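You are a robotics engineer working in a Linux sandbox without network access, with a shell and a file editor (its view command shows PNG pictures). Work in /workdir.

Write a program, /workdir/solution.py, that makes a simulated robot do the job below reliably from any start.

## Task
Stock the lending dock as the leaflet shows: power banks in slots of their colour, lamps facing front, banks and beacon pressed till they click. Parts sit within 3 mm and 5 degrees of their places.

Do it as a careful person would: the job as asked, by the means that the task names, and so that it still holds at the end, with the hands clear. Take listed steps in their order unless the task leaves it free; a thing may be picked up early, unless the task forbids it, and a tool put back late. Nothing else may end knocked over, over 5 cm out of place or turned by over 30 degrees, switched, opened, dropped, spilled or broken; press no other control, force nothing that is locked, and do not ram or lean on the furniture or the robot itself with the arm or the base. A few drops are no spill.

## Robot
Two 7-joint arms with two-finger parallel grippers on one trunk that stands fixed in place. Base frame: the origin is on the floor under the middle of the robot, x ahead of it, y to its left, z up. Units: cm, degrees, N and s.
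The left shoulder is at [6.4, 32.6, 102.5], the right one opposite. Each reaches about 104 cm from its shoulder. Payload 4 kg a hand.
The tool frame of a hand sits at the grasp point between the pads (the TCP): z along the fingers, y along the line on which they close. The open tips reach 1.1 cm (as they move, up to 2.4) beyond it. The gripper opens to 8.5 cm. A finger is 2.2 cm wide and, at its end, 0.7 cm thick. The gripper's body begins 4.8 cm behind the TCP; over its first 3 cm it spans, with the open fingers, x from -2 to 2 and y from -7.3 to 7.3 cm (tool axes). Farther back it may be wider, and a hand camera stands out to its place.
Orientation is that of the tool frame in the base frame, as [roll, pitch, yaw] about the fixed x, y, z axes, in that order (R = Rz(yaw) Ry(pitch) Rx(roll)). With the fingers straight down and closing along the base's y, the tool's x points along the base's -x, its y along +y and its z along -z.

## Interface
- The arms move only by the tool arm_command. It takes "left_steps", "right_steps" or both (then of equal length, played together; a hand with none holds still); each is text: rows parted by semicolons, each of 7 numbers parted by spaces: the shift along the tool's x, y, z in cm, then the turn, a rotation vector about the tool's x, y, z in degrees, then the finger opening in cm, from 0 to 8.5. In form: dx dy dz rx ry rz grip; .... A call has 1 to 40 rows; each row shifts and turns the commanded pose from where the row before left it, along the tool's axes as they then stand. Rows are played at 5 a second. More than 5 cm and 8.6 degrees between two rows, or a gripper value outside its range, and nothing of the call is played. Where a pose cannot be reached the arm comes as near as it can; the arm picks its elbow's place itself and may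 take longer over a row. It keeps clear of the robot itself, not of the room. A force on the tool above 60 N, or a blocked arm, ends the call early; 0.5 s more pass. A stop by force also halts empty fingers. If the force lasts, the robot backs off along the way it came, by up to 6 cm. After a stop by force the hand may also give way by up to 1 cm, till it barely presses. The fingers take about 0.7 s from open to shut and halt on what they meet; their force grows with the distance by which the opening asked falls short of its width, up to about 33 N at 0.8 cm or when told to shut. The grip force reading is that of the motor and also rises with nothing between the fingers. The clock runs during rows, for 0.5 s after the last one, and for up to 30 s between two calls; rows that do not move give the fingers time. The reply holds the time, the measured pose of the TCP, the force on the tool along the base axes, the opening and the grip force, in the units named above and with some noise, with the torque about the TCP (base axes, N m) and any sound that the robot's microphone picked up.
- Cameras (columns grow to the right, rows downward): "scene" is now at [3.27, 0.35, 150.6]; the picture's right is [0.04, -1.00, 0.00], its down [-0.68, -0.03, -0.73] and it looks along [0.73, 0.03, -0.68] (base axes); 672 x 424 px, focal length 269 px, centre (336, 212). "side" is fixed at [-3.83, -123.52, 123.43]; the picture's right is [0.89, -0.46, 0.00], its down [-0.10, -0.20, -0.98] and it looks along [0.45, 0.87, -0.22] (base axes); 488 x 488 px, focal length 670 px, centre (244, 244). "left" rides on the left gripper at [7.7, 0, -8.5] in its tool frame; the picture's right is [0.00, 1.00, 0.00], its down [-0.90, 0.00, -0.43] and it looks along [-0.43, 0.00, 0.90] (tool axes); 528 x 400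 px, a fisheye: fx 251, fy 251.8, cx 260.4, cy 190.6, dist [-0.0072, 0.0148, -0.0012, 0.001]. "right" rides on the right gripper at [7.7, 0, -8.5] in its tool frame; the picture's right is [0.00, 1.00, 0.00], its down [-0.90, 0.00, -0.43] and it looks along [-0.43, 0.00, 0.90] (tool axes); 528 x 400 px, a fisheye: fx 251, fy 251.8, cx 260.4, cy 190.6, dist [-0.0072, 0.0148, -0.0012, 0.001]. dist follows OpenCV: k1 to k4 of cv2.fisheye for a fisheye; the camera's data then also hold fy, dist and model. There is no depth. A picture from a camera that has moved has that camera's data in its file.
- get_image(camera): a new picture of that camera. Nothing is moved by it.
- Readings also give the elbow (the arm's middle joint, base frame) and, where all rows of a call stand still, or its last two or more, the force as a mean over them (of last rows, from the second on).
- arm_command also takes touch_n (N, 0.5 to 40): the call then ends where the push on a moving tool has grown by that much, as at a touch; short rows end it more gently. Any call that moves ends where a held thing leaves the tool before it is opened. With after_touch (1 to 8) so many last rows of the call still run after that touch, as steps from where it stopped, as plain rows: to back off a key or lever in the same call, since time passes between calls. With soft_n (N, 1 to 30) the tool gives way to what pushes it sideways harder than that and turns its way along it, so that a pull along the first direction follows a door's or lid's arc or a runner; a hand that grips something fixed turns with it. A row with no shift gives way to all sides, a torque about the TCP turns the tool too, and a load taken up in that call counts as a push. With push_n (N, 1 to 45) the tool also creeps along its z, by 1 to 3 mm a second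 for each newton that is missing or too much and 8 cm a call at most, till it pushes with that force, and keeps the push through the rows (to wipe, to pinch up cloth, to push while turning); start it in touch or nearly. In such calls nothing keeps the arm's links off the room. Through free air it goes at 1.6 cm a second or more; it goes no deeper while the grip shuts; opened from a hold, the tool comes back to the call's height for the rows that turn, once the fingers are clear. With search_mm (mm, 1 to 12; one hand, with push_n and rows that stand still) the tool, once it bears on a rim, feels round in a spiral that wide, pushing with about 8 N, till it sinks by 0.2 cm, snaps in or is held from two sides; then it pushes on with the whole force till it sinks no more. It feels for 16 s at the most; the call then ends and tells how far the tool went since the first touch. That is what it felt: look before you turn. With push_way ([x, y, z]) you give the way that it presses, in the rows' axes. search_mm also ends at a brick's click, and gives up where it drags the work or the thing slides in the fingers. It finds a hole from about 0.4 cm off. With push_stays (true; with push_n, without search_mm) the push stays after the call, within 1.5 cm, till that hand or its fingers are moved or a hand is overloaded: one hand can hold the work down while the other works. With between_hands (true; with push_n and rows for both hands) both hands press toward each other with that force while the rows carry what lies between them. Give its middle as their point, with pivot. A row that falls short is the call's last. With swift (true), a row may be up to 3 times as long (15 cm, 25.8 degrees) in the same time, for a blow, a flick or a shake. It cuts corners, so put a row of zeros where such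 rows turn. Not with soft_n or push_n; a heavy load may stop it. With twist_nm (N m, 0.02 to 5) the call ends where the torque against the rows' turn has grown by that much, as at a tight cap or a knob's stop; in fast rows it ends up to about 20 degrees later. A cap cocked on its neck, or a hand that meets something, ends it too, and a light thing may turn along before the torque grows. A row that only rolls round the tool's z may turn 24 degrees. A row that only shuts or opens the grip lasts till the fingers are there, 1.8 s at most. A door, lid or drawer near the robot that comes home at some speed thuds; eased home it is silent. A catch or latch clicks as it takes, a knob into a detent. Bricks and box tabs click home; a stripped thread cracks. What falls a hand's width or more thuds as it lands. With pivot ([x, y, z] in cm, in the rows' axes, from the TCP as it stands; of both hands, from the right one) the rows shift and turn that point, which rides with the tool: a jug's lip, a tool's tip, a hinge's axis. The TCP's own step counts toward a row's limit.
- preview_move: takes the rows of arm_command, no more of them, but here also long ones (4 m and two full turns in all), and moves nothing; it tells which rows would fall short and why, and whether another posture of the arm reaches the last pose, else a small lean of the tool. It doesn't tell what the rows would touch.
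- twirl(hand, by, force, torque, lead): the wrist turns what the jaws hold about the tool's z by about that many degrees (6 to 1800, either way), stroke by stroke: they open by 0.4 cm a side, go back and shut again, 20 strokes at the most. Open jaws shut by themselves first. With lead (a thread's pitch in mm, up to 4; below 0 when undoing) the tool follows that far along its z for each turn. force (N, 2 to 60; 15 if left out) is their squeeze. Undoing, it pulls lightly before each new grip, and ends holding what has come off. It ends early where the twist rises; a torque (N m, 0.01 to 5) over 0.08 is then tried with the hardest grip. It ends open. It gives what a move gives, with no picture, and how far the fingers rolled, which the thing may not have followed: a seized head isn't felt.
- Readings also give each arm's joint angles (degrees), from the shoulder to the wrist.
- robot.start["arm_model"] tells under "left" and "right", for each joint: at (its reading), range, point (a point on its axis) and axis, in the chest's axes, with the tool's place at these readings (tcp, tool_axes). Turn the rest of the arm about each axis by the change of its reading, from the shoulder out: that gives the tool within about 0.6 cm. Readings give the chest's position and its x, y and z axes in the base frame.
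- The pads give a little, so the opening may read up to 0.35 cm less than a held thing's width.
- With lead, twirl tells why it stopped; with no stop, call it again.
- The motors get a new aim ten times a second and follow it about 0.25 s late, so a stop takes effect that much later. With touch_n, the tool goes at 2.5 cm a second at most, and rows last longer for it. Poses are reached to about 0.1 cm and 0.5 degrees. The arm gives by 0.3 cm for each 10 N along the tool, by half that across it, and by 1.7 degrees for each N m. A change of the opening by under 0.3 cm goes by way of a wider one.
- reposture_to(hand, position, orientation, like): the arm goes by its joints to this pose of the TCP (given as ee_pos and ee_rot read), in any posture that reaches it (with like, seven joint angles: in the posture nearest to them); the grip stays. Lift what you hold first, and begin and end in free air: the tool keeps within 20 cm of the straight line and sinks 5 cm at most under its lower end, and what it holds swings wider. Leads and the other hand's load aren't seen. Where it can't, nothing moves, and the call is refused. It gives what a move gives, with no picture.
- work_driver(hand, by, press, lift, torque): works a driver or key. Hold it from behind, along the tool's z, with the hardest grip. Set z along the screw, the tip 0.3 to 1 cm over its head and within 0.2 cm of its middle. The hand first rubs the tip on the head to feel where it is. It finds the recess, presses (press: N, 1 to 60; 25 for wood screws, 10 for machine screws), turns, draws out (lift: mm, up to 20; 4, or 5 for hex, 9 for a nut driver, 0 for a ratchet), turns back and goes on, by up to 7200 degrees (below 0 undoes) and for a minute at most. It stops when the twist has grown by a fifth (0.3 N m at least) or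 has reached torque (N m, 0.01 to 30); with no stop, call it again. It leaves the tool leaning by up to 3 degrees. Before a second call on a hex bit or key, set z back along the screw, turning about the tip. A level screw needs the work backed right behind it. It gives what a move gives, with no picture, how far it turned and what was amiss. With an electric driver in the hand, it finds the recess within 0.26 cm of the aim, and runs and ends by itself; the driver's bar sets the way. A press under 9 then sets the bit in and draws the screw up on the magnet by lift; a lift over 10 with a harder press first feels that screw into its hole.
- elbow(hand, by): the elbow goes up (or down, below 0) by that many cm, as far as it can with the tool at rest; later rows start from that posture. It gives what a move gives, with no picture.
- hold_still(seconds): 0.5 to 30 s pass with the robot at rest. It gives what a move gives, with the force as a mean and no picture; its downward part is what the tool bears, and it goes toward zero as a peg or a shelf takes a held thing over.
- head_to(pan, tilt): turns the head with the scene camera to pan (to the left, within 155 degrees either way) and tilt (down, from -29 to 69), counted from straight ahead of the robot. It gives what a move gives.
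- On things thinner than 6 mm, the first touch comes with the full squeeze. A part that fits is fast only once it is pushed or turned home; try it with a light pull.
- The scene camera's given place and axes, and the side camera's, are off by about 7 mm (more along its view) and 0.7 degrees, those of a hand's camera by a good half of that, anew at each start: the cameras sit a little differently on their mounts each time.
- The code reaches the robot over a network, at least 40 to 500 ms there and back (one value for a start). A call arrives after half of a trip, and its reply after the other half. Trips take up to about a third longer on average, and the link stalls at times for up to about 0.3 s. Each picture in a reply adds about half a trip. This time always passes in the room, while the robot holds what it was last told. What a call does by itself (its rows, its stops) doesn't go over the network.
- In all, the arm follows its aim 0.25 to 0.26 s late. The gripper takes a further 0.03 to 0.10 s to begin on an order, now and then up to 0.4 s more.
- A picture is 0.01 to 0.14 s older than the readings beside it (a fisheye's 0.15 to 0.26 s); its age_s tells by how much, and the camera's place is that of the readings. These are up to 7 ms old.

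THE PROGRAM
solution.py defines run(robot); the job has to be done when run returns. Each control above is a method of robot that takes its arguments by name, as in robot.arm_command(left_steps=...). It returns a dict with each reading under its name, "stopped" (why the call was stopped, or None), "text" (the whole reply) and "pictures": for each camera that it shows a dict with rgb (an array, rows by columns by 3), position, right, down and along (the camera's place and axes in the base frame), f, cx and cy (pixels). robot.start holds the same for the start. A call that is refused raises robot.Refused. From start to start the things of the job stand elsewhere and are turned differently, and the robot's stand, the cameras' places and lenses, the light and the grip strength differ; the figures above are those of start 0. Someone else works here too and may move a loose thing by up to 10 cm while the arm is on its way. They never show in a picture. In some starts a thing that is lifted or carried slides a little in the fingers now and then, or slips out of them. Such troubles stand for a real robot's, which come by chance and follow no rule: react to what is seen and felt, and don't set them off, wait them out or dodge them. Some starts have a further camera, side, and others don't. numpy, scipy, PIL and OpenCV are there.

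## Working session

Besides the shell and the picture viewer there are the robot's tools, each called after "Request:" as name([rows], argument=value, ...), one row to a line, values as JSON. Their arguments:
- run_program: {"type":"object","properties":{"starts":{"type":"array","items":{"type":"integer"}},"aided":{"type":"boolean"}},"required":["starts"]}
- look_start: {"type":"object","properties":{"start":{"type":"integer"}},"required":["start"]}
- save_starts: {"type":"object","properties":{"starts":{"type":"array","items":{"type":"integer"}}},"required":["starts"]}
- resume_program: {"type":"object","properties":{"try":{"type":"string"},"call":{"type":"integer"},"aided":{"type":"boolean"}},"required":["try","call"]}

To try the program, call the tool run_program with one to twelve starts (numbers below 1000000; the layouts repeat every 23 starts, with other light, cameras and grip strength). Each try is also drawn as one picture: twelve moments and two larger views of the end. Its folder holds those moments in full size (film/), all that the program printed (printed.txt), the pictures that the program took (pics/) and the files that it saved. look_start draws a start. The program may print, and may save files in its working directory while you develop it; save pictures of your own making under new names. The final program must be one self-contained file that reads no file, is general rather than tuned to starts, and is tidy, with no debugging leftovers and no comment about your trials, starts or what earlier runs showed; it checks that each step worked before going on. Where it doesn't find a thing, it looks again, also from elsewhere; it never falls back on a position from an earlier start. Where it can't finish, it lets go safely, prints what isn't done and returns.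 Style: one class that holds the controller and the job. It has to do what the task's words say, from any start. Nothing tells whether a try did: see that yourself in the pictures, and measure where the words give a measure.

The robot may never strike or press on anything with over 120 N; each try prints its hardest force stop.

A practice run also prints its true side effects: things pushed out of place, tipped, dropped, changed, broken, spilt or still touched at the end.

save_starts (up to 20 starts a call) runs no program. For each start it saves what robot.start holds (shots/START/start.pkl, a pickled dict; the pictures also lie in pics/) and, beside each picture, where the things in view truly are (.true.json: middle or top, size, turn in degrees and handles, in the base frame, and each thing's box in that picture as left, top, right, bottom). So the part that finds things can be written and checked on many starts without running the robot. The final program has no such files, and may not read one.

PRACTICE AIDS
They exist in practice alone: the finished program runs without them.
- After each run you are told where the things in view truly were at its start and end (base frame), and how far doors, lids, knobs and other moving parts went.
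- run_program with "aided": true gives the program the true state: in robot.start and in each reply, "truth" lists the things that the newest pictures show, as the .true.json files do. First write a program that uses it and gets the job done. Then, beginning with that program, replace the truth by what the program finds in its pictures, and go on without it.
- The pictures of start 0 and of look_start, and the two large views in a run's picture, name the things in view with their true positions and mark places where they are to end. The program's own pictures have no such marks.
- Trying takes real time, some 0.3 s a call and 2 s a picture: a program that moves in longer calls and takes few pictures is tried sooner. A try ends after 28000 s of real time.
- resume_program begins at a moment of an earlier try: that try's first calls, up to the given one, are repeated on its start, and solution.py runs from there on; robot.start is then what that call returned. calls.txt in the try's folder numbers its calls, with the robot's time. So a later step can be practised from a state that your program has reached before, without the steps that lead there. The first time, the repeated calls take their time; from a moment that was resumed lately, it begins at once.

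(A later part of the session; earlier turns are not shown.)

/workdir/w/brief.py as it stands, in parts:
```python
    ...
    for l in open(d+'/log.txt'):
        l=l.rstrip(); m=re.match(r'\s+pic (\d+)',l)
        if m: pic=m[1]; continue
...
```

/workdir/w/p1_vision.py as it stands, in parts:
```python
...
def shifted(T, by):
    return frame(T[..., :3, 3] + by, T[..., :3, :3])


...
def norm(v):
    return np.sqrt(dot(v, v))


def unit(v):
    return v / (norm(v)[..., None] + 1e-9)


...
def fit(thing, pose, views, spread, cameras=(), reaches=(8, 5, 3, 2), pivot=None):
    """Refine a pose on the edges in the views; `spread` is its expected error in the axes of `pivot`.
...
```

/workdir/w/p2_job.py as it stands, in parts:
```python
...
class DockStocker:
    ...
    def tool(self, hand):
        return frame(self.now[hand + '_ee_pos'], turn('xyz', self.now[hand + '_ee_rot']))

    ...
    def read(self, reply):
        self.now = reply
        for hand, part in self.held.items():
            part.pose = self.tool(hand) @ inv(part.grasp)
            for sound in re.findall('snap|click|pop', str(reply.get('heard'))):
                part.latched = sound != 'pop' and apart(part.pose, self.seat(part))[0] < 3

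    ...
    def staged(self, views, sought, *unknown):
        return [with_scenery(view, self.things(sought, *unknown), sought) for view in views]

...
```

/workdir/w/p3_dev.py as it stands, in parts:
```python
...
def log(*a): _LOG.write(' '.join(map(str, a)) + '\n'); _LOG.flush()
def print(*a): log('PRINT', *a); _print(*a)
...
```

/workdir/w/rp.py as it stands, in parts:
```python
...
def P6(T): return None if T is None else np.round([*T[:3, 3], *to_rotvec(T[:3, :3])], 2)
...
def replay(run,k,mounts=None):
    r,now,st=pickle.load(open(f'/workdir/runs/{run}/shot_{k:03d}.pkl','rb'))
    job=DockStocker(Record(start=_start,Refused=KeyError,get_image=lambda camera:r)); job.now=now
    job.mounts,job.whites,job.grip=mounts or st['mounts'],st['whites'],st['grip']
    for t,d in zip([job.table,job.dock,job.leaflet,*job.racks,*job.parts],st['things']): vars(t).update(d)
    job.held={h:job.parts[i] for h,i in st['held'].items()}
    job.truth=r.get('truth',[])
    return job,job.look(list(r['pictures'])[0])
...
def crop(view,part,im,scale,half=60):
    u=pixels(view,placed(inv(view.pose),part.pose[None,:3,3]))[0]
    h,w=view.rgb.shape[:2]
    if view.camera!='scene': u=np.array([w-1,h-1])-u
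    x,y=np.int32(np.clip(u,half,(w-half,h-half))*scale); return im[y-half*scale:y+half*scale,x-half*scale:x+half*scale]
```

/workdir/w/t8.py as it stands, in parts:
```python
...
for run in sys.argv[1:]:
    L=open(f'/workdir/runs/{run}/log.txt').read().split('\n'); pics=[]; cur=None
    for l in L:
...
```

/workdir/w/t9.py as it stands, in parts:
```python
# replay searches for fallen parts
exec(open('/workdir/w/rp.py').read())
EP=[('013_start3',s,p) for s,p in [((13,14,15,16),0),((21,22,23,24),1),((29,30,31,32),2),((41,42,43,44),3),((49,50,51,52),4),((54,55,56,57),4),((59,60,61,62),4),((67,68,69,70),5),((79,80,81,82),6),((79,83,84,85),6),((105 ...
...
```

Request:
run_program(starts=[213,228,232,225,216,221,210,211,212,214])

```text
start 213: the program ran to its end; ended at 512 s after 262 calls; force stops 0; side effects: none; picture: runs/025_start213/film.png
truly, at the start (base frame, cm): dock sign middle [67.9, 21.1, 80.3], turned -64.0 degrees; red power bank middle [63.6, -34.1, 80.2], turned -68.0 degrees; teal power bank middle [62.6, 18.5, 80.2], turned -64.0 degrees; yellow power bank middle [52.4, 13.5, 80.2], turned 116.0 degrees; yellow power bank middle [68.8, -32.0, 80.2], turned -68.0 degrees; red power bank middle [57.5, 16.0, 80.2], turned -64.0 degrees; teal power bank middle [58.3, -36.2, 80.2], turned 112.0 degrees; ready beacon middle [52.8, -38.4, 78.5], turned -68.0 degrees; returns rack middle [60.0, 17.2, 75.6], turned -64.0 degrees; returns rack middle [60.9, -35.2, 75.6], turned -68.0 degrees
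truly, at the end (base frame, cm): dock sign middle [76.5, -8.0, 84.2], turned -90.0 degrees; red power bank middle [70.7, -10.0, 80.8], turned -90.0 degrees; teal power bank middle [65.3, -10.0, 80.8], turned -90.0 degrees; yellow power bank middle [70.7, -2.0, 80.8], turned -90.0 degrees; yellow power bank middle [65.3, -18.0, 80.8], turned -91.0 degrees; red power bank middle [65.3, -2.0, 80.8], turned -90.0 degrees; teal power bank middle [70.7, -18.0, 80.8], turned -90.0 degrees; ready beacon middle [76.3, -19.5, 82.3], turned -90.0 degrees; returns rack middle [60.9, -35.2, 75.6], turned -68.0 degrees; returns rack middle [60.0, 17.2, 75.6], turned -64.0 degrees
The dock is stocked.

start 228: the program ran to its end; ended at 590 s after 292 calls; force stops 0; side effects: none; picture: runs/025_start228/film.png
truly, at the start (base frame, cm): dock sign middle [71.5, 20.2, 80.3], turned -63.0 degrees; red power bank middle [71.5, -35.7, 80.2], turned -60.0 degrees; teal power bank middle [66.3, 17.5, 80.2], turned -63.0 degrees; yellow power bank middle [56.1, 12.3, 80.2], turned 117.0 degrees; yellow power bank middle [76.3, -32.9, 80.2], turned -60.0 degrees; red power bank middle [61.2, 14.9, 80.2], turned -63.0 degrees; teal power bank middle [66.6, -38.6, 80.2], turned 120.0 degrees; ready beacon middle [61.4, -41.6, 78.5], turned -60.0 degrees; returns rack middle [63.7, 16.1, 75.6], turned -63.0 degrees; lending dock middle [70.5, -10.0, 77.5], turned -90.0 degrees
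truly, at the end (base frame, cm): dock sign middle [76.5, -8.0, 84.2], turned -90.0 degrees; red power bank middle [70.7, -10.0, 80.8], turned -90.0 degrees; teal power bank middle [65.3, -10.0, 80.8], turned -90.0 degrees; yellow power bank middle [70.7, -2.0, 80.8], turned -90.0 degrees; yellow power bank middle [65.3, -18.0, 80.8], turned -90.0 degrees; red power bank middle [65.3, -2.0, 80.8], turned -90.0 degrees; teal power bank middle [70.7, -18.0, 80.8], turned -90.0 degrees; ready beacon middle [76.3, -19.5, 82.3], turned -118.0 degrees; returns rack middle [69.0, -37.2, 75.6], turned -60.0 degrees; returns rack middle [63.7, 16.1, 75.6], turned -63.0 degrees
beacon: the hands find no way to pass it
The dock is stocked.

start 232: the program ran to its end; ended at 479 s after 247 calls; force stops 0; side effects: none; picture: runs/025_start232/film.png
truly, at the start (base frame, cm): dock sign middle [77.1, 35.6, 80.3], turned -66.0 degrees; red power bank middle [65.2, -20.3, 80.2], turned -86.0 degrees; teal power bank middle [71.7, 33.2, 80.2], turned -66.0 degrees; yellow power bank middle [61.3, 28.6, 80.2], turned 114.0 degrees; yellow power bank middle [70.8, -19.9, 80.2], turned -86.0 degrees; red power bank middle [66.5, 30.9, 80.2], turned -66.0 degrees; teal power bank middle [59.5, -20.6, 80.2], turned 94.0 degrees; ready beacon middle [53.5, -21.0, 78.5], turned -86.0 degrees; returns rack middle [62.3, -20.4, 75.6], turned -86.0 degrees; lending dock middle [70.5, 5.0, 77.5], turned -90.0 degrees; returns rack middle [69.0, 32.0, 75.6], turned -66.0 degrees
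truly, at the end (base frame, cm): dock sign middle [76.5, 7.0, 84.2], turned -90.0 degrees; red power bank middle [70.7, 5.0, 80.8], turned -90.0 degrees; teal power bank middle [65.3, 5.0, 80.8], turned -90.0 degrees; yellow power bank middle [70.7, 13.0, 80.8], turned -90.0 degrees; yellow power bank middle [65.3, -3.0, 80.8], turned -90.0 degrees; red power bank middle [65.3, 13.0, 80.8], turned -90.0 degrees; teal power bank middle [70.7, -3.0, 80.8], turned -90.0 degrees; ready beacon middle [76.3, -4.5, 82.3], turned -90.0 degrees; returns rack middle [69.0, 32.0, 75.6], turned -66.0 degrees; returns rack middle [62.3, -20.4, 75.6], turned -86.0 degrees
The dock is stocked.

start 225: the program ran to its end; ended at 494 s after 260 calls; force stops 0; side effects: none; picture: runs/025_start225/film.png
truly, at the start (base frame, cm): dock sign middle [74.9, 35.2, 80.3], turned -76.0 degrees; red power bank middle [66.2, -10.6, 80.2], turned -94.0 degrees; teal power bank middle [69.2, 33.8, 80.2], turned -76.0 degrees; yellow power bank middle [58.1, 31.0, 80.2], turned 104.0 degrees; yellow power bank middle [71.8, -11.0, 80.2], turned -94.0 degrees; red power bank middle [63.7, 32.4, 80.2], turned -76.0 degrees; teal power bank middle [60.6, -10.2, 80.2], turned 86.0 degrees; ready beacon middle [54.6, -9.7, 78.5], turned -94.0 degrees; returns rack middle [63.4, -10.4, 75.6], turned -94.0 degrees; lending dock middle [70.5, 10.0, 77.5], turned -90.0 degrees
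truly, at the end (base frame, cm): dock sign middle [76.5, 12.0, 84.2], turned -90.0 degrees; red power bank middle [70.7, 10.0, 80.8], turned -90.0 degrees; teal power bank middle [65.3, 10.0, 80.8], turned -90.0 degrees; yellow power bank middle [70.7, 18.0, 80.8], turned -90.0 degrees; yellow power bank middle [65.3, 2.0, 80.8], turned -90.0 degrees; red power bank middle [65.3, 18.0, 80.8], turned -90.0 degrees; teal power bank middle [70.7, 2.0, 80.8], turned -90.0 degrees; ready beacon middle [76.3, 0.5, 82.3], turned -90.0 degrees; returns rack middle [66.4, 33.1, 75.6], turned -76.0 degrees
The dock is stocked.

start 216: the program ran to its end; ended at 508 s after 258 calls; force stops 0; side effects: none; picture: runs/025_start216/film.png
truly, at the start (base frame, cm): dock sign middle [72.2, 11.0, 80.3], turned -107.0 degrees; red power bank middle [63.1, -34.0, 80.2], turned -103.0 degrees; teal power bank middle [66.6, 12.7, 80.2], turned -107.0 degrees; yellow power bank middle [55.7, 16.0, 80.2], turned 73.0 degrees; yellow power bank middle [68.6, -35.2, 80.2], turned -103.0 degrees; red power bank middle [61.1, 14.3, 80.2], turned -107.0 degrees; teal power bank middle [57.6, -32.7, 80.2], turned 77.0 degrees; ready beacon middle [51.8, -31.3, 78.5], turned -103.0 degrees; returns rack middle [60.3, -33.3, 75.6], turned -103.0 degrees; lending dock middle [60.5, -10.0, 77.5], turned -90.0 degrees
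truly, at the end (base frame, cm): dock sign middle [66.5, -8.0, 84.2], turned -90.0 degrees; red power bank middle [60.7, -10.0, 80.8], turned -90.0 degrees; teal power bank middle [55.3, -10.0, 80.8], turned -90.0 degrees; yellow power bank middle [60.7, -2.0, 80.8], turned -90.0 degrees; yellow power bank middle [55.3, -18.0, 80.8], turned -90.0 degrees; red power bank middle [55.3, -2.0, 80.8], turned -90.0 degrees; teal power bank middle [60.7, -18.0, 80.8], turned -90.0 degrees; ready beacon middle [66.3, -19.5, 82.3], turned -90.0 degrees; returns rack middle [60.3, -33.3, 75.6], turned -103.0 degrees
The dock is stocked.

start 221: the program ran to its end; ended at 479 s after 242 calls; force stops 0; side effects: none; picture: runs/025_start221/film.png
truly, at the start (base frame, cm): dock sign middle [73.4, 18.3, 80.3], turned -121.0 degrees; red power bank middle [74.0, -34.0, 80.2], turned -121.0 degrees; teal power bank middle [68.4, 21.3, 80.2], turned -121.0 degrees; yellow power bank middle [58.6, 27.2, 80.2], turned 59.0 degrees; yellow power bank middle [78.8, -36.9, 80.2], turned -121.0 degrees; red power bank middle [63.5, 24.3, 80.2], turned -121.0 degrees; teal power bank middle [69.2, -31.1, 80.2], turned 59.0 degrees; ready beacon middle [64.0, -28.0, 78.5], turned -121.0 degrees; returns rack middle [71.6, -32.6, 75.6], turned -121.0 degrees; lending dock middle [65.5, -5.0, 77.5], turned -90.0 degrees
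truly, at the end (base frame, cm): dock sign middle [71.5, -3.0, 84.2], turned -90.0 degrees; red power bank middle [65.7, -5.0, 80.8], turned -90.0 degrees; teal power bank middle [60.3, -5.0, 80.8], turned -90.0 degrees; yellow power bank middle [65.7, 3.0, 80.8], turned -90.0 degrees; yellow power bank middle [60.3, -13.0, 80.8], turned -90.0 degrees; red power bank middle [60.3, 3.0, 80.8], turned -90.0 degrees; teal power bank middle [65.7, -13.0, 80.8], turned -90.0 degrees; ready beacon middle [71.3, -14.5, 82.3], turned -89.0 degrees; returns rack middle [71.6, -32.6, 75.6], turned -121.0 degrees; returns rack middle [65.9, 22.8, 75.6], turned -121.0 degrees
The dock is stocked.

start 210: the program ran to its end; ended at 491 s after 257 calls; force stops 0; side effects: none; picture: runs/025_start210/film.png
truly, at the start (base frame, cm): dock sign middle [71.2, 26.3, 80.3], turned -98.0 degrees; red power bank middle [59.5, -23.9, 80.2], turned -106.0 degrees; teal power bank middle [65.3, 27.1, 80.2], turned -98.0 degrees; yellow power bank middle [54.1, 28.6, 80.2], turned 82.0 degrees; yellow power bank middle [64.8, -25.5, 80.2], turned -106.0 degrees; red power bank middle [59.7, 27.8, 80.2], turned -98.0 degrees; teal power bank middle [54.0, -22.3, 80.2], turned 74.0 degrees; ready beacon middle [48.3, -20.6, 78.5], turned -106.0 degrees; returns rack middle [56.7, -23.1, 75.6], turned -106.0 degrees; lending dock middle [60.5, 0.0, 77.5], turned -90.0 degrees; returns rack middle [62.5, 27.5, 75.6], turned -98.0 degrees
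truly, at the end (base frame, cm): dock sign middle [66.5, 1.9, 84.2], turned -90.0 degrees; red power bank middle [60.7, 0.0, 80.8], turned -90.0 degrees; teal power bank middle [55.3, 0.0, 80.8], turned -90.0 degrees; yellow power bank middle [60.7, 8.0, 80.8], turned -90.0 degrees; yellow power bank middle [55.3, -8.0, 80.8], turned -91.0 degrees; red power bank middle [55.3, 8.0, 80.8], turned -90.0 degrees; teal power bank middle [60.7, -8.0, 80.8], turned -90.0 degrees; ready beacon middle [66.3, -9.5, 82.3], turned -90.0 degrees; returns rack middle [56.7, -23.1, 75.6], turned -106.0 degrees; returns rack middle [62.5, 27.5, 75.6], turned -98.0 degrees
The dock is stocked.

start 211: the program ran to its end; ended at 528 s after 261 calls; force stops 0; side effects: none; picture: runs/025_start211/film.png
truly, at the start (base frame, cm): dock sign middle [65.4, 36.2, 80.3], turned -112.0 degrees; red power bank middle [62.7, -15.2, 80.2], turned -89.0 degrees; teal power bank middle [59.9, 38.4, 80.2], turned -112.0 degrees; yellow power bank middle [49.4, 42.7, 80.2], turned 68.0 degrees; yellow power bank middle [68.3, -15.1, 80.2], turned -89.0 degrees; red power bank middle [54.7, 40.6, 80.2], turned -112.0 degrees; teal power bank middle [57.0, -15.3, 80.2], turned 91.0 degrees; ready beacon middle [51.0, -15.3, 78.5], turned -89.0 degrees; returns rack middle [57.3, 39.5, 75.6], turned -112.0 degrees; lending dock middle [55.5, 10.0, 77.5], turned -90.0 degrees; returns rack middle [59.8, -15.2, 75.6], turned -89.0 degrees
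truly, at the end (base frame, cm): dock sign middle [61.5, 11.9, 84.2], turned -90.0 degrees; red power bank middle [55.7, 10.0, 80.8], turned -90.0 degrees; teal power bank middle [50.3, 10.0, 80.8], turned -90.0 degrees; yellow power bank middle [55.7, 18.0, 80.8], turned -90.0 degrees; yellow power bank middle [50.3, 2.0, 80.8], turned -90.0 degrees; red power bank middle [50.3, 18.0, 80.8], turned -90.0 degrees; teal power bank middle [55.7, 2.0, 80.8], turned -90.0 degrees; ready beacon middle [61.3, 0.5, 82.3], turned -89.0 degrees; returns rack middle [57.3, 39.5, 75.6], turned -112.0 degrees; returns rack middle [59.8, -15.2, 75.6], turned -89.0 degrees; lending dock middle [55.5, 10.0, 77.5], turned -90.0 degrees
The dock is stocked.

start 212: the program ran to its end; ended at 515 s after 251 calls; force stops 0; side effects: none; picture: runs/025_start212/film.png
truly, at the start (base frame, cm): dock sign middle [63.2, 22.5, 80.3], turned -67.0 degrees; red power bank middle [60.8, -33.0, 80.2], turned -98.0 degrees; teal power bank middle [57.7, 20.2, 80.2], turned -67.0 degrees; yellow power bank middle [47.2, 15.8, 80.2], turned 113.0 degrees; yellow power bank middle [66.3, -33.8, 80.2], turned -98.0 degrees; red power bank middle [52.5, 18.0, 80.2], turned -67.0 degrees; teal power bank middle [55.1, -32.1, 80.2], turned 82.0 degrees; ready beacon middle [49.2, -31.3, 78.5], turned -98.0 degrees; returns rack middle [57.9, -32.5, 75.6], turned -98.0 degrees; lending dock middle [60.5, -10.0, 77.5], turned -90.0 degrees; returns rack middle [55.1, 19.1, 75.6], turned -67.0 degrees
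truly, at the end (base frame, cm): dock sign middle [66.5, -8.0, 84.2], turned -90.0 degrees; red power bank middle [60.7, -10.0, 80.8], turned -90.0 degrees; teal power bank middle [55.3, -10.0, 80.8], turned -90.0 degrees; yellow power bank middle [60.7, -2.0, 80.8], turned -90.0 degrees; yellow power bank middle [55.3, -18.0, 80.8], turned -90.0 degrees; red power bank middle [55.3, -2.0, 80.8], turned -90.0 degrees; teal power bank middle [60.7, -18.0, 80.8], turned -90.0 degrees; ready beacon middle [66.3, -19.5, 82.3], turned -90.0 degrees; returns rack middle [57.9, -32.5, 75.6], turned -98.0 degrees; returns rack middle [55.1, 19.1, 75.6], turned -67.0 degrees
The dock is stocked.

start 214: the program ran to its end; ended at 512 s after 261 calls; force stops 0; side effects: none; picture: runs/025_start214/film.png
truly, at the start (base frame, cm): dock sign middle [69.9, 32.2, 80.3], turned -71.0 degrees; red power bank middle [59.9, -25.1, 80.2], turned -105.0 degrees; teal power bank middle [64.3, 30.3, 80.2], turned -71.0 degrees; yellow power bank middle [53.5, 26.6, 80.2], turned 109.0 degrees; yellow power bank middle [65.3, -26.5, 80.2], turned -105.0 degrees; red power bank middle [58.9, 28.5, 80.2], turned -71.0 degrees; teal power bank middle [54.4, -23.6, 80.2], turned 75.0 degrees; ready beacon middle [48.6, -22.1, 78.5], turned -105.0 degrees; returns rack middle [57.1, -24.3, 75.6], turned -105.0 degrees; lending dock middle [60.5, 0.0, 77.5], turned -90.0 degrees
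truly, at the end (base frame, cm): dock sign middle [66.5, 2.0, 84.2], turned -90.0 degrees; red power bank middle [60.7, 0.0, 80.8], turned -90.0 degrees; teal power bank middle [55.3, 0.0, 80.8], turned -90.0 degrees; yellow power bank middle [60.7, 8.0, 80.8], turned -90.0 degrees; yellow power bank middle [55.3, -8.0, 80.8], turned -90.0 degrees; red power bank middle [55.3, 8.0, 80.8], turned -90.0 degrees; teal power bank middle [60.7, -8.0, 80.8], turned -90.0 degrees; ready beacon middle [66.3, -9.5, 82.3], turned -90.0 degrees; returns rack middle [57.1, -24.3, 75.6], turned -105.0 degrees; returns rack middle [61.6, 29.4, 75.6], turned -71.0 degrees
The dock is stocked.
```

```bash
cd /workdir; python3 w/brief.py 025_ | cut -c1-200 | head -90
```

```text
== 025_start210
[22]  ! 141 287.3 right ['the right tool went since the first touch: [-0.02, -0.04, -0.1]', 'heard: snap', 'stopped in row 2 (right hand): it sank and bears again, or is held from two sides; the 
[33]  ! 221 414.5 right ['the right tool went since the first touch: [-0.06, -0.11, -1.23]', 'heard: snap', 'stopped in row 2 (right hand): it sank and bears again, or is held from two sides; the
[39]  472.4 confirm(0.0s) sign True 0.59 [ 2. 2. -2. -2.]
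[39]  491.3 unwind(0.0s) right [-13.2, 9.4, 1.2, 97.3, -0.1, 73.1, -75.6]
[39] PRINT The dock is stocked.
[39] END 491.3 cpu 68.437602137
== 025_start211
[12]  136.4 confirm(0.0s) teal True 0.59 [ 4. -3. -2. -2.]
[16]  195.1 measure_hold(0.2s) 1 views slid 0.48 share 0.84 G [-0.11 0.03 4.49] [23. 3. -2. -3.]
[25]  324.9 unwind(0.0s) right [-14.3, 9.4, -0.1, 97.3, 0.0, 73.1, -75.7]
[30]  ! 187 388.9 left ['the left tool went since the first touch: [-0.06, 0.06, -0.09]', 'heard: snap', 'stopped in row 2 (left hand): it sank and bears again, or is held from two sides; the com
[41]  528.4 unwind(0.0s) right [-17.2, 9.8, -3.7, 97.0, 0.9, 73.5, -76.6]
[41] PRINT The dock is stocked.
[41] END 528.4 cpu 82.476937165
== 025_start212
[17]  209.1 unwind(0.0s) right [-14.8, 9.7, -0.7, 97.0, 0.2, 73.5, -75.8]
[20]  258.7 unwind(0.0s) left [-32.7, 10.8, -22.1, 96.6, 4.1, 73.4, 99.6]
[22]  ! 140 298.6 right ['the right tool went since the first touch: [-0.05, -0.05, -5.37]', 'heard: snap', 'stopped in row 2 (right hand): it sank and bears again, or is held from two sides; the
[28]  ! 183 382.1 left ['the left tool went since the first touch: [0.07, -0.06, -0.08]', 'heard: snap', 'stopped in row 2 (left hand): it sank and bears again, or is held from two sides; the com
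[29]  394.3 unwind(0.0s) left [-33.7, 10.9, -23.4, 96.5, 4.4, 73.5, 99.2]
[33]  ! 213 437.5 right ['the right tool went since the first touch: [-0.14, -0.13, -1.29]', 'heard: snap', 'stopped in row 2 (right hand): it sank and bears again, or is held from two sides; the
[35]  PREVIEW left hand would fall short: row 21, 22, 23, 24, 25, 26, 27, 28, 29, 30 (row 21: joint 7 at its end (1 is at the shoulder); short by 0.7 cm and 7.0 degrees; another posture of the ar
[39]  509.6 unwind(0.0s) left [-30.6, 10.6, -19.5, 96.5, 3.5, 73.5, 100.4]
[39] PRINT The dock is stocked.
[39] END 515.0 cpu 82.689456202
== 025_start213
[6]  55.5 unwind(0.0s) left [-32.6, 10.8, -22.2, 96.6, 4.3, 73.4, 99.3]
[16]  ! 93 206.9 right ['the right tool went since the first touch: [-0.11, 0.0, -0.08]', 'heard: snap', 'stopped in row 2 (right hand): it sank and bears again, or is held from two sides; the co
[35]  469.1 route(0.0s) DROPP NO ROUTE left from [ 67.3 21.8 88.19 65.09 105.7 -37.95] to [ 76.35 -6.67 92.37 90.7 90.75 -52.37]
[35]  REFUSED reposture_to it found no way there; nothing moved
[35]  471.1 unwind(0.0s) left [15.8, 48.8, 54.8, 90.5, 83.9, -95.0, 123.7]
[35]  PREVIEW left hand would fall short: row 22, 23, 24, 25, 26, 27, 28, 29, 30 (row 22: joint 7 at its end (1 is at the shoulder); short by 0.4 cm and 5.0 degrees; another posture of the arm re
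[39]  REFUSED reposture_to it found no way there; nothing moved
[39]  507.4 unwind(0.0s) left [41.9, 46.4, 109.6, 98.7, 136.4, -97.9, -22.0]
[39] PRINT The dock is stocked.
[39] END 511.9 cpu 75.101455033
== 025_start214
[11]  99.1 search(9.2s) teal [64.36 30.34 80.17 0. -0.01 17.74] [25. 5. -2. -2.] [-0.73/0.19 0.55/0.72]
[19]  236.3 measure_hold(0.2s) 1 views slid 0.42 share 0.81 G [ 0.09 -0.04 4.44] [38. 15. -3. -2.]
[25]  308.5 unwind(0.0s) right [-16.3, 9.8, -2.4, 96.8, 0.3, 73.6, -76.2]
[27]  331.7 measure_hold(0.2s) 1 views slid 0.53 share 0.85 G [0.05 0. 4.55] [17. 2. -2. -3.]
[39]  PREVIEW left hand would fall short: row 22, 23, 24, 25, 26, 27, 28, 29, 30 (row 22: joint 7 at its end (1 is at the shoulder); short by 1.5 cm and 16.0 degrees; another posture of the arm r
[43]  486.6 confirm(0.0s) sign True 0.58 [ 2. 2. -2. -2.]
[43]  506.1 unwind(0.0s) left [-31.3, 10.7, -20.7, 96.7, 4.2, 73.3, 99.7]
[43] PRINT The dock is stocked.
[43] END 511.9 cpu 79.754877276
== 025_start216
[11]  100.2 search(9.3s) yellow [ 68.63 -35.26 80.18 0. -0.01 -12.48] [31. 7. -2. -2.] [-0.71/0.16 0.55/0.81]
[17]  212.7 unwind(0.0s) right [-16.0, 9.5, -1.8, 97.2, 0.1, 73.1, -75.7]
[19]  236.3 measure_hold(0.2s) 1 views slid 0.47 share 0.80 G [0.01 0.06 4.48] [45. 19. -3. -2.]
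[35]  ! 218 430.3 right ['the right tool went since the first touch: [-0.03, -0.07, -1.22]', 'heard: snap', 'stopped in row 2 (right hand): it sank and bears again, or is held from two sides; the
[40]  477.3 measure_hold(0.3s) 2 views slid 0.36 share 0.79 G [-0.02 -2.77 4. ] [ 2. 2. -2. -2.]
[41] PRINT The dock is stocked.
[41] END 507.7 cpu 77.756066602
== 025_start221
[11]  95.5 search(9.5s) yellow [ 78.85 -37. 80.24 0. -0. -28.77] [27. 4. -2. -2.] [-0.69/0.14 0.39/0.74]
[33]  ! 206 406.2 right ['the right tool went since the first touch: [-0.09, -0.08, -1.26]', 'heard: snap', 'stopped in row 2 (right hand): it sank and bears again, or is held from two sides; the
[39] PRINT The dock is stocked.
[39] END 479.1 cpu 76.558937694
== 025_start225
[16]  199.9 measure_hold(0.2s) 1 views slid 0.46 share 0.83 G [-0.08 -0.05 4.95] [50. 7. -4. -2.]
[35]  ! 221 424.7 left ['the left tool went since the first touch: [-0.07, -0.01, -0.08]', 'heard: snap', 'stopped in row 2 (left hand): it sank and bears again, or is held from two sides; the co
[41]  489.0 unwind(0.0s) left [-34.0, 10.9, -23.7, 96.7, 4.4, 73.3, 99.2]
[41] PRINT The dock is stocked.
[41] END 494.0 cpu 77.807026793
== 025_start228
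[6]  43.8 unwind(0.0s) left [-33.0, 11.1, -22.6, 96.2, 4.3, 73.7, 99.6]
[11]  82.0 search(9.3s) yellow [ 56.05 12.3 80.12 -0.01 0.01 -152.05] [ 9. 3. -2. -2.] [-0.73/0.12 0.87/0.73]
[16]  165.1 measure_hold(0.1s) 1 views slid 0.63 share 0.87 G [ 0.14 -0.03 4.64] [13. 3. -2. -2.]
[22]  246.6 unwind(0.0s) left [-33.7, 11.0, -23.4, 96.5, 4.4, 73.5, 99.6]
[30]  339.3 measure_hold(0.7s) 1 views slid 3.10 share 0.58 G [-0.06 -0.04 7.12] [49. 14. -1. -2.]
[37]  405.2 measure_hold(0.8s) 2 views slid 1.01 share 0.79 G [-0.62 -0.02 0.85] [ 2. 2. -2. -2.]
[37]  408.3 insert(0.0s) False click False off [ 0.15 -0.03 2.17] F [1.3, -0.2, 0.4]
[37] PRINT beacon: the hands find no way to pass it
[37]  444.4 unwind(0.0s) right [-16.0, 9.8, -1.9, 96.9, 0.2, 73.6, -75.9]
[45]  ! 256 525.3 right ['the right tool went since the first touch: [-0.03, -0.05, -1.24]', 'heard: snap', 'stopped in row 2 (right hand): it sank and bears again, or is held from two sides; the
[51] PRINT The dock is stocked.
[51] END 589.8 cpu 110.489142966
== 025_start232
[19]  ! 111 235.1 left ['the left tool went since the first touch: [-0.06, -0.01, -0.08]', 'heard: snap', 'stopped in row 2 (left hand): it sank and bears again, or is held from two sides; the co
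[22]  ! 135 275.4 right ['the right tool went since the first touch: [-0.1, -0.08, -5.38]', 'heard: snap', 'stopped in row 2 (right hand): it sank and bears again, or is held from two sides; the 
[33]  397.1 measure_hold(1.0s) 2 views slid 0.42 share 0.79 G [-0.68 -0.07 2.19] [ 2. 2. -2. -2.]
[33]  ! 209 406.6 right ['the right tool went since the first touch: [0.23, -0.19, -1.36]', 'heard: snap', 'stopped in row 2 (right hand): it sank and bears again, or is held from two sides; the 
[34]  424.8 unwind(0.0s) right [-16.0, 9.5, -2.0, 97.2, 0.2, 73.3, -76.1]
[39] PRINT The dock is stocked.
[39] END 479.4 cpu 74.436637754
```

View /workdir/runs/025_start228/film.png

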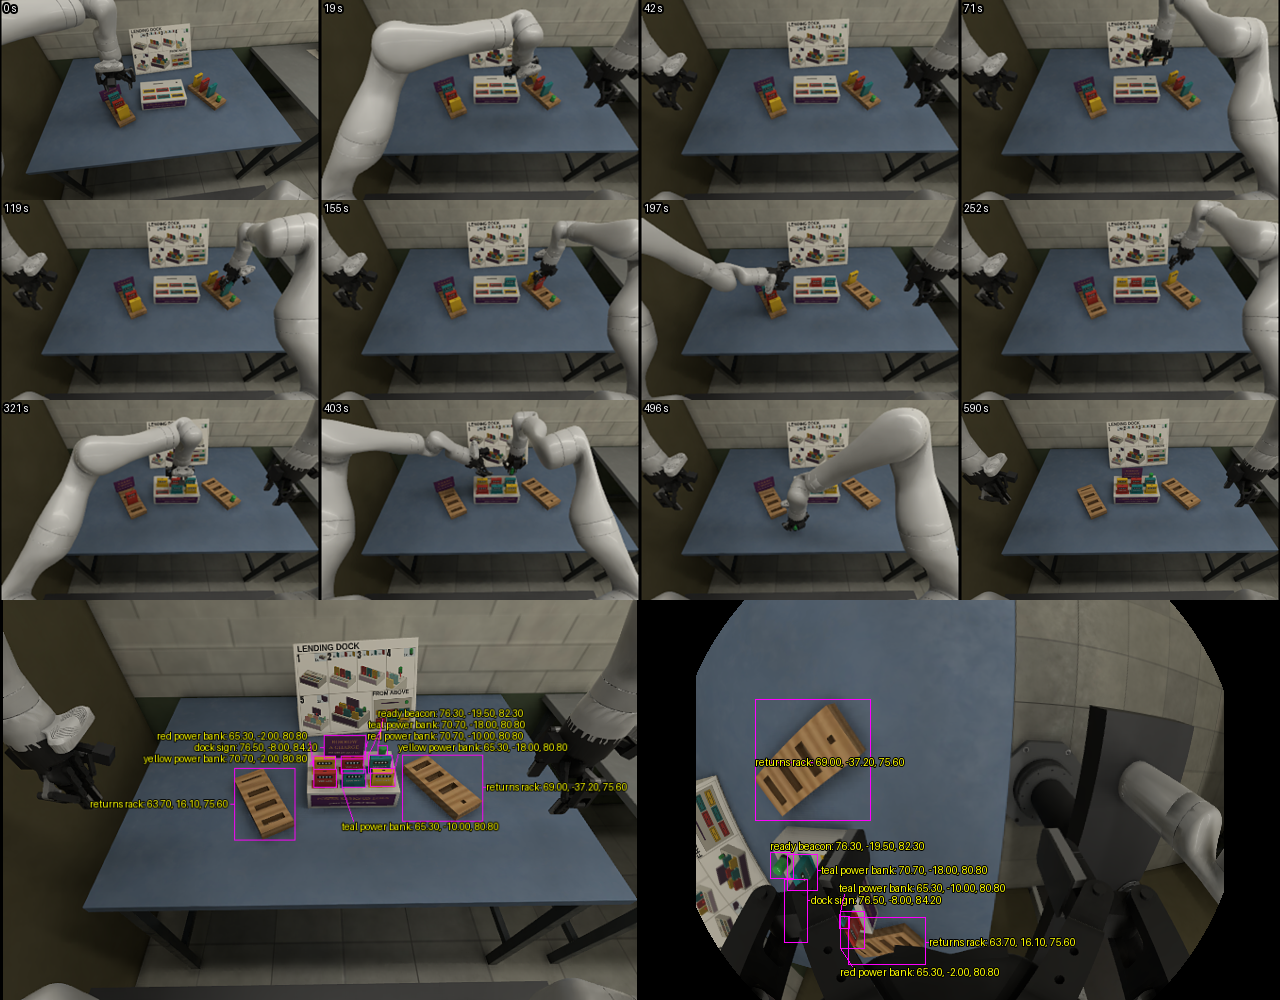

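```bash
cd /workdir; grep -n "" runs/025_start228/log.txt | sed -n '/plan_pick.*beacon/,$p' | cut -c1-230 | head -50; echo; grep -n "" runs/025_start213/log.txt | sed -n '/plan_pick.*sign/,$p' | cut -c1-330 | head -30
```

```text
96: 360.6 plan_pick(2.6s) beacon right at [-0.06  0.    1.76] z [ 0.17  0.   -0.98] cam [0.98 0.   0.17] w 2.5
97:   pic 34 call 191 right
98: 380.9 confirm(0.0s) beacon True 0.95 [ 2.  2. -2. -2.] 
99:   pic 35 call 199 right
100:   pic 36 call 203 left
101:   pic 37 call 205 right
102: 405.2 measure_hold(0.8s) 2 views slid 1.01 share 0.79 G [-0.62 -0.02  0.85] [ 2.  2. -2. -2.] 
103: 405.2 line_up(1.8s) dock [70.44 -9.97 77.42  0.   -0.    0.05]
104:   ! 206 408.3 right ['stopped in row 3 (right hand): the force on the tool changed by as much as was asked; the '] [75.78, -19.51, 85.25] [1.3, -0.2, 0.4] 2.57
105: 408.3 insert(0.0s) False click False off [ 0.15 -0.03  2.17] F [1.3, -0.2, 0.4]
106:PRINT beacon: the hands find no way to pass it
107:   ! 213 433.0 right ['stopped in row 7 (right hand): the force on the tool changed by as much as was asked; the '] [44.47, 2.08, 78.3] [-0.7, 0.1, 1.5] 2.57
108: 444.4 unwind(0.0s) right [-16.0, 9.8, -1.9, 96.9, 0.2, 73.6, -75.9]
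109:   pic 38 call 219 scene
110: 444.4 search(0.3s) beacon [43.18  3.   79.46  0.   -0.   28.43] [ 2.  2. -2. -2.]  [0.76/1.0]
111:   pic 39 call 223 left
112:   pic 40 call 228 left
113:   pic 41 call 232 left
114: 473.9 search(3.0s) beacon [44.8   2.14 76.6   0.    0.   28.43] [ 2.  2. -2. -2.]  [-1.0/0.0 0.81/0.78]
115: 473.9 search(3.4s) beacon [44.8   2.14 76.6   0.    0.   28.43] [ 2.  2. -2. -2.]  [-1.0/0.0 0.81/0.78]
116: 473.9 plan_pick(4.8s) beacon right at [-0.06  0.    1.76] z [ 0.17  0.   -0.98] cam [0.98 0.   0.17] w 2.5
117:   pic 42 call 238 right
118: 491.5 confirm(0.0s) beacon True 0.95 [ 2.  2. -2. -2.] 
119:   pic 43 call 246 right
120:   pic 44 call 250 left
121:   pic 45 call 252 right
122: 517.6 measure_hold(0.2s) 2 views slid 0.09 share 0.84 G [ 0.   -0.02  1.7 ] [ 2.  2. -2. -2.] 
123: 517.6 line_up(1.4s) dock [70.43 -9.95 77.43  0.   -0.    0.03]
124:   ! 255 522.0 right ['stopped in row 5 (right hand): the force on the tool changed by as much as was asked; the '] [76.22, -19.48, 85.3] [-1.0, 0.2, -0.1] 2.48
125:   ! 256 525.3 right ['the right tool went since the first touch: [-0.03, -0.05, -1.24]', 'heard: snap', 'stopped in row 2 (right hand): it sank and bears again, or is held from two sides; the com'] [76.18, -19.52, 84.03] [-0.
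126: 525.3 insert(0.0s) True click True off [-0.07 -0.05  0.1 ] F [-0.7, 0.4, -0.3]
127:   pic 46 call 259 right
128: 528.2 confirm(0.0s) beacon True 0.95 [ 2.  2. -2. -2.] 
129: 528.2 plan_pick(1.1s) sign left at [0.   1.23 4.21] z [ 0.   -0.87 -0.5 ] cam [ 0.    0.5  -0.87] w 0.6
130:   pic 47 call 265 left
131: 544.0 confirm(0.1s) sign True 0.94 [ 2.  2. -2. -2.] 
132:   pic 48 call 273 left
133:   pic 49 call 277 right
134:   pic 50 call 279 left
135: 564.9 measure_hold(1.1s) 2 views slid 0.27 share 0.77 G [0.04 1.37 4.06] [ 2.  2. -2. -2.] 
136: 564.9 line_up(2.1s) dock [70.47 -9.92 77.4   0.   -0.   -0.03]
137:   ! 285 574.0 left ['stopped in row 5 (left hand): the force on the tool changed by as much as was asked; the c'] [76.49, -6.65, 88.22] [-0.6, -1.8, 1.5] 0.6
138: 574.0 insert(0.0s) True click False off [-0.04 -0.14  0.07] F [-0.6, -1.8, 1.5]
139:   pic 51 call 288 left
140: 576.9 confirm(0.0s) sign True 0.76 [ 2.  2. -2. -2.] 
141:PRINT The dock is stocked.
142:END 589.8 cpu 110.489142966

102: 443.2 plan_pick(1.0s) sign left at [0.   1.23 4.21] z [ 0.   -0.87 -0.5 ] cam [ 0.    0.5  -0.87] w 0.6
103:   pic 35 call 231 left
104: 459.2 confirm(0.1s) sign True 0.98 [ 2.  2. -2. -2.] 
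105: 469.1 route(0.0s) DROPP NO ROUTE left from [ 67.3   21.8   88.19  65.09 105.7  -37.95] to [ 76.35  -6.67  92.37  90.7   90.75 -52.37]
106:   REFUSED reposture_to it found no way there; nothing moved
107: 471.1 unwind(0.0s) left [15.8, 48.8, 54.8, 90.5, 83.9, -95.0, 123.7]
108:   PREVIEW left hand would fall short: row 22, 23, 24, 25, 26, 27, 28, 29, 30 (row 22: joint 7 at its end (1 is at the shoulder); short by 0.4 cm and 5.0 degrees; another posture of the arm reaches the last pose)
109:   pic 36 call 244 left
110:   pic 37 call 248 right
111:   pic 38 call 250 left
112: 487.5 measure_hold(1.2s) 2 views slid 0.20 share 0.79 G [0.04 1.06 4.1 ] [ 2.  2. -2. -2.] 
113: 487.5 line_up(3.0s) dock [70.45 -9.9  77.43  0.   -0.   -0.03]
114:   ! 254 495.5 left ['stopped in row 5 (left hand): the force on the tool changed by as much as was asked; the c'] [76.52, -6.87, 88.2] [-0.6, -0.2, 0.6] 0.59
115: 495.5 insert(0.0s) True click False off [ 0.04 -0.04 -0.03] F [-0.6, -0.2, 0.6]
116:   pic 39 call 257 left
117: 498.6 confirm(0.1s) sign True 0.86 [ 2.  2. -2. -2.] 
118:   REFUSED reposture_to it found no way there; nothing moved
119: 507.4 unwind(0.0s) left [41.9, 46.4, 109.6, 98.7, 136.4, -97.9, -22.0]
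120:PRINT The dock is stocked.
121:END 511.9 cpu 75.101455033
```

```bash
cd /workdir; cat w/rp.py; cat w/seg.sh; ls runs/025_start228 | head -8; ls runs/025_start228/pics | sed -n '30,50p'
```

```text
# replay helper: job, view = replay(run, shot)
import sys,time,pickle,glob,re; sys.path.insert(0,'/workdir/w')
for f in ('p1_vision','p2_job','ov'): exec(open(f'/workdir/w/{f}.py').read())
np.set_printoptions(suppress=True,linewidth=200,precision=2)
def P6(T): return None if T is None else np.round([*T[:3, 3], *to_rotvec(T[:3, :3])], 2)
TN = {'sign': 'dock sign', 'beacon': 'ready beacon', 'dock': 'lending dock'}
_start=pickle.load(open('/workdir/shots/0/start.pkl','rb'))
def replay(run,k,mounts=None):
    r,now,st=pickle.load(open(f'/workdir/runs/{run}/shot_{k:03d}.pkl','rb'))
    job=DockStocker(Record(start=_start,Refused=KeyError,get_image=lambda camera:r)); job.now=now
    job.mounts,job.whites,job.grip=mounts or st['mounts'],st['whites'],st['grip']
    for t,d in zip([job.table,job.dock,job.leaflet,*job.racks,*job.parts],st['things']): vars(t).update(d)
    job.held={h:job.parts[i] for h,i in st['held'].items()}
    job.truth=r.get('truth',[])
    return job,job.look(list(r['pictures'])[0])
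def truth(job,part):
    c=[t for t in job.truth if TN.get(part.name,part.name+' power') in t['name']]
    if not c: return None
    t=min(c,key=lambda t:norm(t['centre']-part.pose[:3,3])); return frame(t['centre'],turn('z',t['yaw']+90))
def crop(view,part,im,scale,half=60):
    u=pixels(view,placed(inv(view.pose),part.pose[None,:3,3]))[0]
    h,w=view.rgb.shape[:2]
    if view.camera!='scene': u=np.array([w-1,h-1])-u
    x,y=np.int32(np.clip(u,half,(w-half,h-half))*scale); return im[y-half*scale:y+half*scale,x-half*scale:x+half*scale]
#!/bin/bash
# seg.sh RUN 'from pattern' [nth] [lines]
awk -v p="$2" -v n=${3:-1} '$0~p{c++} c>=n' /workdir/runs/$1/log.txt | grep -v "line_up\|unwind" | sed -e "s/the force on the tool changed by as much as was asked; the/touch/" -e 's/\[ *2\. *2\. *-2\. *-2\.\]//' -e 's/  */ /g' | awk '/^ pic/{printf "[%s%s]",$2,substr($5,1,1); next}{print}' | cut -c1-${5:-185} | head -${4:-30}
calls.txt
film
film.png
log.txt
pics
printed.txt
shot_001.pkl
shot_002.pkl
060_right.png
067_right.json
067_right.png
077_right.json
077_right.png
087_right.json
087_right.png
091_right.json
091_right.png
101_right.json
101_right.png
107_left.json
107_left.png
109_right.json
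109_right.png
116_right.json
116_right.png
122_left.json
122_left.png
133_left.json
133_left.png
```

```bash
cd /workdir; cat w/ov.py; cat > w/t6.py <<'EOF'
exec(open('/workdir/w/rp.py').read())
from PIL import Image
ims=[]
for k in (35,36,37,43,44):
    job,v=replay('025_start228',k)
    part=job.parts[6]
    im=np.uint8(np.clip(v.rgb,0,1)*255)[::-1,::-1]
    im=cv2.resize(im,None,fx=3,fy=3,interpolation=cv2.INTER_CUBIC)
    ims.append(crop(v,part,im,3))
    print(k,P6(part.pose),P6(part.grasp),P6(job.tool('right')))
Image.fromarray(np.hstack(ims)).save('/workdir/w/o.png')
EOF
python3 w/t6.py
```

```text
def overlay(view,things,scale=2,reach=3):
    im=np.uint8(np.clip(cv2.resize(view.rgb,None,fx=scale,fy=scale,interpolation=cv2.INTER_CUBIC)*220,0,255))[...,::-1].copy()
    for t in things:
        for p in t.patches:
            if not p.crisp: continue
            L=inv(view.pose)@t.pose
            for u in pixels(view,placed(L,outline(p,L)[0])): cv2.circle(im,tuple(np.int32(np.rint((u+.5)*scale-.5).clip(-1e4,1e4))),1,(255,0,0),-1)
            if hasattr(view,'depth'):
                for u in edges(p,t.patches,t.pose,view,reach)[1]: cv2.circle(im,tuple(np.int32(np.rint((u+.5)*scale-.5))),1,(0,255,0),-1)
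    return im[::-1,::-1] if view.camera!='scene' else im
def sheet(ims,cols=2,out='/workdir/w/a.png'):
    h=max(i.shape[0] for i in ims); w=max(i.shape[1] for i in ims)
    ims=[np.pad(i,((0,h-i.shape[0]),(0,w-i.shape[1]),(0,0))) for i in ims]
    while len(ims)%cols: ims.append(ims[0]*0)
    cv2.imwrite(out,np.vstack([np.hstack(ims[i:i+cols]) for i in range(0,len(ims),cols)]))
35 [ 76.22 -19.48  85.78  -0.1    0.1    0.18] [ -0.06   0.     1.76 179.32   0.    15.69] [ 76.16 -19.48  87.54 179.25   0.3   15.52]
36 [ 76.22 -19.5   85.81  -0.1    0.1    0.18] [ -0.06   0.     1.76 179.32   0.    15.69] [ 76.16 -19.5   87.57 179.25   0.3   15.52]
37 [ 76.22 -19.5   85.81  -0.1    0.1    0.18] [ -0.06   0.     1.76 179.32   0.    15.69] [ 76.16 -19.5   87.57 179.25   0.3   15.52]
43 [ 76.24 -19.48  85.84  -0.1   -0.    -0.02] [ -0.06   0.     1.76 179.32   0.    15.69] [ 76.18 -19.48  87.6  179.22  -0.01  15.68]
44 [ 76.29 -19.46  85.92  -0.1   -0.    -0.02] [ -0.06   0.     1.76 179.32   0.    15.69] [ 76.23 -19.46  87.68 179.22  -0.01  15.68]
```

View /workdir/w/o.png

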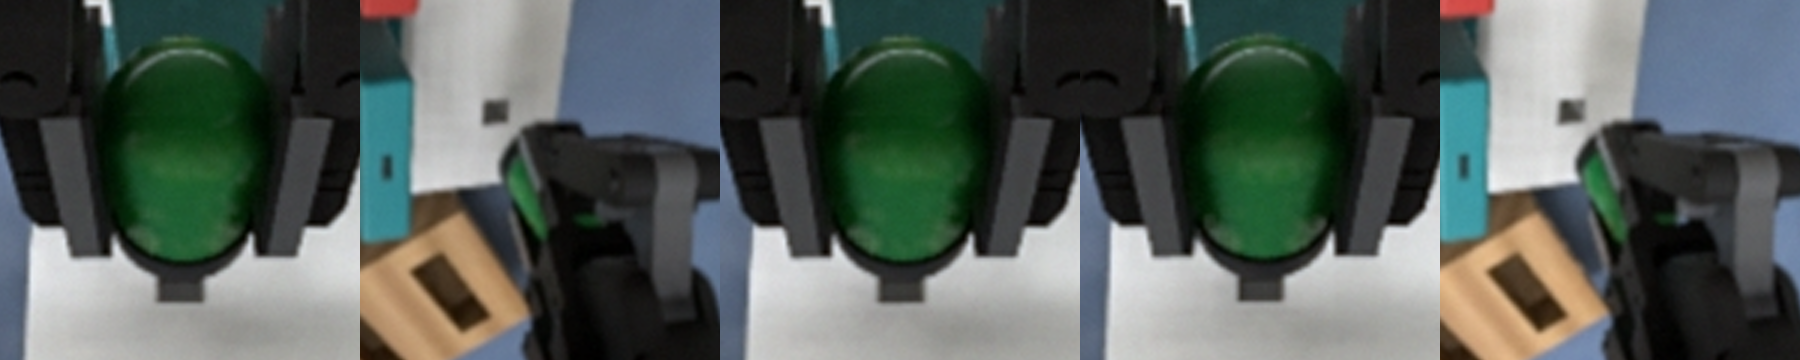

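```bash
cd /workdir; cat > w/t6.py <<'EOF'
exec(open('/workdir/w/rp.py').read())
import os
def holds(run):
    L=open(f'/workdir/runs/{run}/log.txt').read().split('\n'); out=[]; pics=[]
    for l in L:
        m=re.match(r'\s+pic (\d+)',l)
        if m: pics.append(int(m[1]))
        if 'measure_hold' in l and '2 views' in l: out.append((pics[-2],pics[-1],l))
    return out
for run in sorted(os.path.basename(p) for p in glob.glob('/workdir/runs/025_*')+glob.glob('/workdir/runs/019_*')):
    for a,b,l in holds(run):
        if not os.path.exists(f'/workdir/runs/{run}/shot_{a:03d}.pkl'): continue
        j,va=replay(run,a); job,vb=replay(run,b)
        (hand,part),=job.held.items()
        if part.name!='beacon': continue
        d=va.pose[:3,3]-part.pose[:3,3]; tool=job.tool(hand)
        views=job.staged([vb,va],part); res=[]
        for sideways, down in [(0, 0), *itertools.product((0, -.8, .8), (0, .7, 1.4, 2.1, -.7))]:
            start = shifted(part.pose, tool[:3, 0] * sideways + tool[:3, 2] * down)
            spread = (.5, .1, .5, .1, 3, .1) if res else (.1, .1, .1, .1, .4, .1)
            pose, _, share = fit(part, start, views, spread, reaches=(10, 5, 3, 2) if res else (4, 2), pivot=tool)
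            res.append((share,(pose[:3,3]-part.pose[:3,3])@tool[:3,:3]))
        best=max(res[1:],key=lambda r:r[0])
        print(run[-3:],hand,'dir',unit(d),round(norm(d)),'in tool',unit(d)@tool[:3,:3],'| stay %.2f'%res[0][0],res[0][1],'best %.2f'%best[0],best[1])
EOF
python3 w/t6.py
```

```text
200 right dir [-0.78  0.44  0.44] 28 in tool [-0.79 -0.44 -0.43] | stay 0.85 [-0.    0.06  0.05] best 0.97 [0.   0.05 0.05]
201 right dir [-0.36  0.56  0.75] 27 in tool [ 0.3   0.55 -0.78] | stay 0.95 [-0.01  0.05  0.05] best 1.00 [-0.17  0.07  0.24]
202 left dir [-0.69 -0.55  0.47] 31 in tool [ 0.43 -0.55 -0.72] | stay 0.73 [-0.08  0.06 -0.05] best 0.78 [-0.08  0.06 -0.25]
203 right dir [-0.71  0.53  0.46] 27 in tool [-0.67 -0.53 -0.52] | stay 0.83 [-0.01  0.06  0.03] best 0.90 [-0.03  0.06  0.04]
204 right dir [-0.78  0.5   0.37] 27 in tool [-0.78 -0.5  -0.37] | stay 0.76 [0.   0.06 0.  ] best 0.82 [-0.09  0.07  0.04]
205 right dir [-0.36  0.57  0.74] 27 in tool [-0.23 -0.57 -0.79] | stay 0.70 [-0.    0.   -0.07] best 1.00 [ 0.6   0.03 -0.73]
206 right dir [-0.52  0.73  0.44] 27 in tool [ 0.52  0.73 -0.44] | stay 0.79 [0.05 0.   0.03] best 0.86 [ 0.16  0.05 -0.06]
207 right dir [-0.36  0.56  0.75] 28 in tool [-0.22 -0.56 -0.8 ] | stay 0.85 [-0.    0.03 -0.03] best 0.91 [ 0.55 -0.01 -0.62]
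208 right dir [-0.78  0.45  0.44] 26 in tool [-0.78 -0.45 -0.44] | stay 0.97 [-0.04  0.01  0.02] best 0.97 [-0.12  0.01  0.09]
209 right dir [-0.35  0.56  0.75] 27 in tool [ 0.08  0.56 -0.83] | stay 0.78 [-0.1   0.03 -0.06] best 0.88 [-0.15  0.03 -0.03]
210 right dir [-0.78  0.44  0.44] 26 in tool [-0.78 -0.44 -0.44] | stay 0.89 [-0.02  0.04 -0.13] best 0.96 [ 0.02  0.05 -0.21]
211 right dir [-0.52  0.73  0.43] 27 in tool [ 0.52  0.73 -0.44] | stay 0.67 [-0.03  0.03 -0.11] best 0.76 [-0.01  0.05 -0.15]
212 right dir [-0.79  0.44  0.42] 27 in tool [-0.79 -0.44 -0.42] | stay 0.95 [0.06 0.06 0.04] best 1.00 [0.07 0.05 0.03]
213 right dir [-0.65  0.3   0.7 ] 27 in tool [-0.52 -0.3  -0.8 ] | stay 0.89 [-0.   -0.03 -0.03] best 0.89 [-0.01 -0.03 -0.02]
214 right dir [-0.78  0.45  0.43] 27 in tool [-0.78 -0.45 -0.43] | stay 0.93 [-0.03  0.02  0.01] best 0.98 [-0.05  0.02  0.01]
216 right dir [-0.78  0.44  0.44] 27 in tool [-0.78 -0.44 -0.44] | stay 0.71 [-0.09  0.05  0.01] best 0.88 [-0.17  0.03  0.05]
221 right dir [-0.86  0.37  0.34] 27 in tool [-0.83 -0.38 -0.41] | stay 0.90 [-0.05  0.01  0.01] best 0.94 [-0.16 -0.01  0.11]
225 left dir [-0.69 -0.55  0.47] 32 in tool [ 0.42 -0.55 -0.72] | stay 0.74 [-0.04  0.07 -0.07] best 0.80 [ 0.06  0.06 -0.22]
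228 right dir [-0.38  0.55  0.74] 26 in tool [-0.24 -0.55 -0.8 ] | stay 0.62 [-0.   -0.02 -0.06] best 0.85 [ 0.65 -0.02 -0.78]
228 right dir [-0.38  0.55  0.74] 26 in tool [-0.25 -0.55 -0.8 ] | stay 0.84 [-0.05 -0.02 -0.07] best 0.92 [-0.13 -0.02  0.02]
232 right dir [-0.36  0.55  0.75] 27 in tool [ 0.08  0.56 -0.83] | stay 0.55 [-0.09  0.07 -0.08] best 0.85 [-0.4   0.07  0.11]
```

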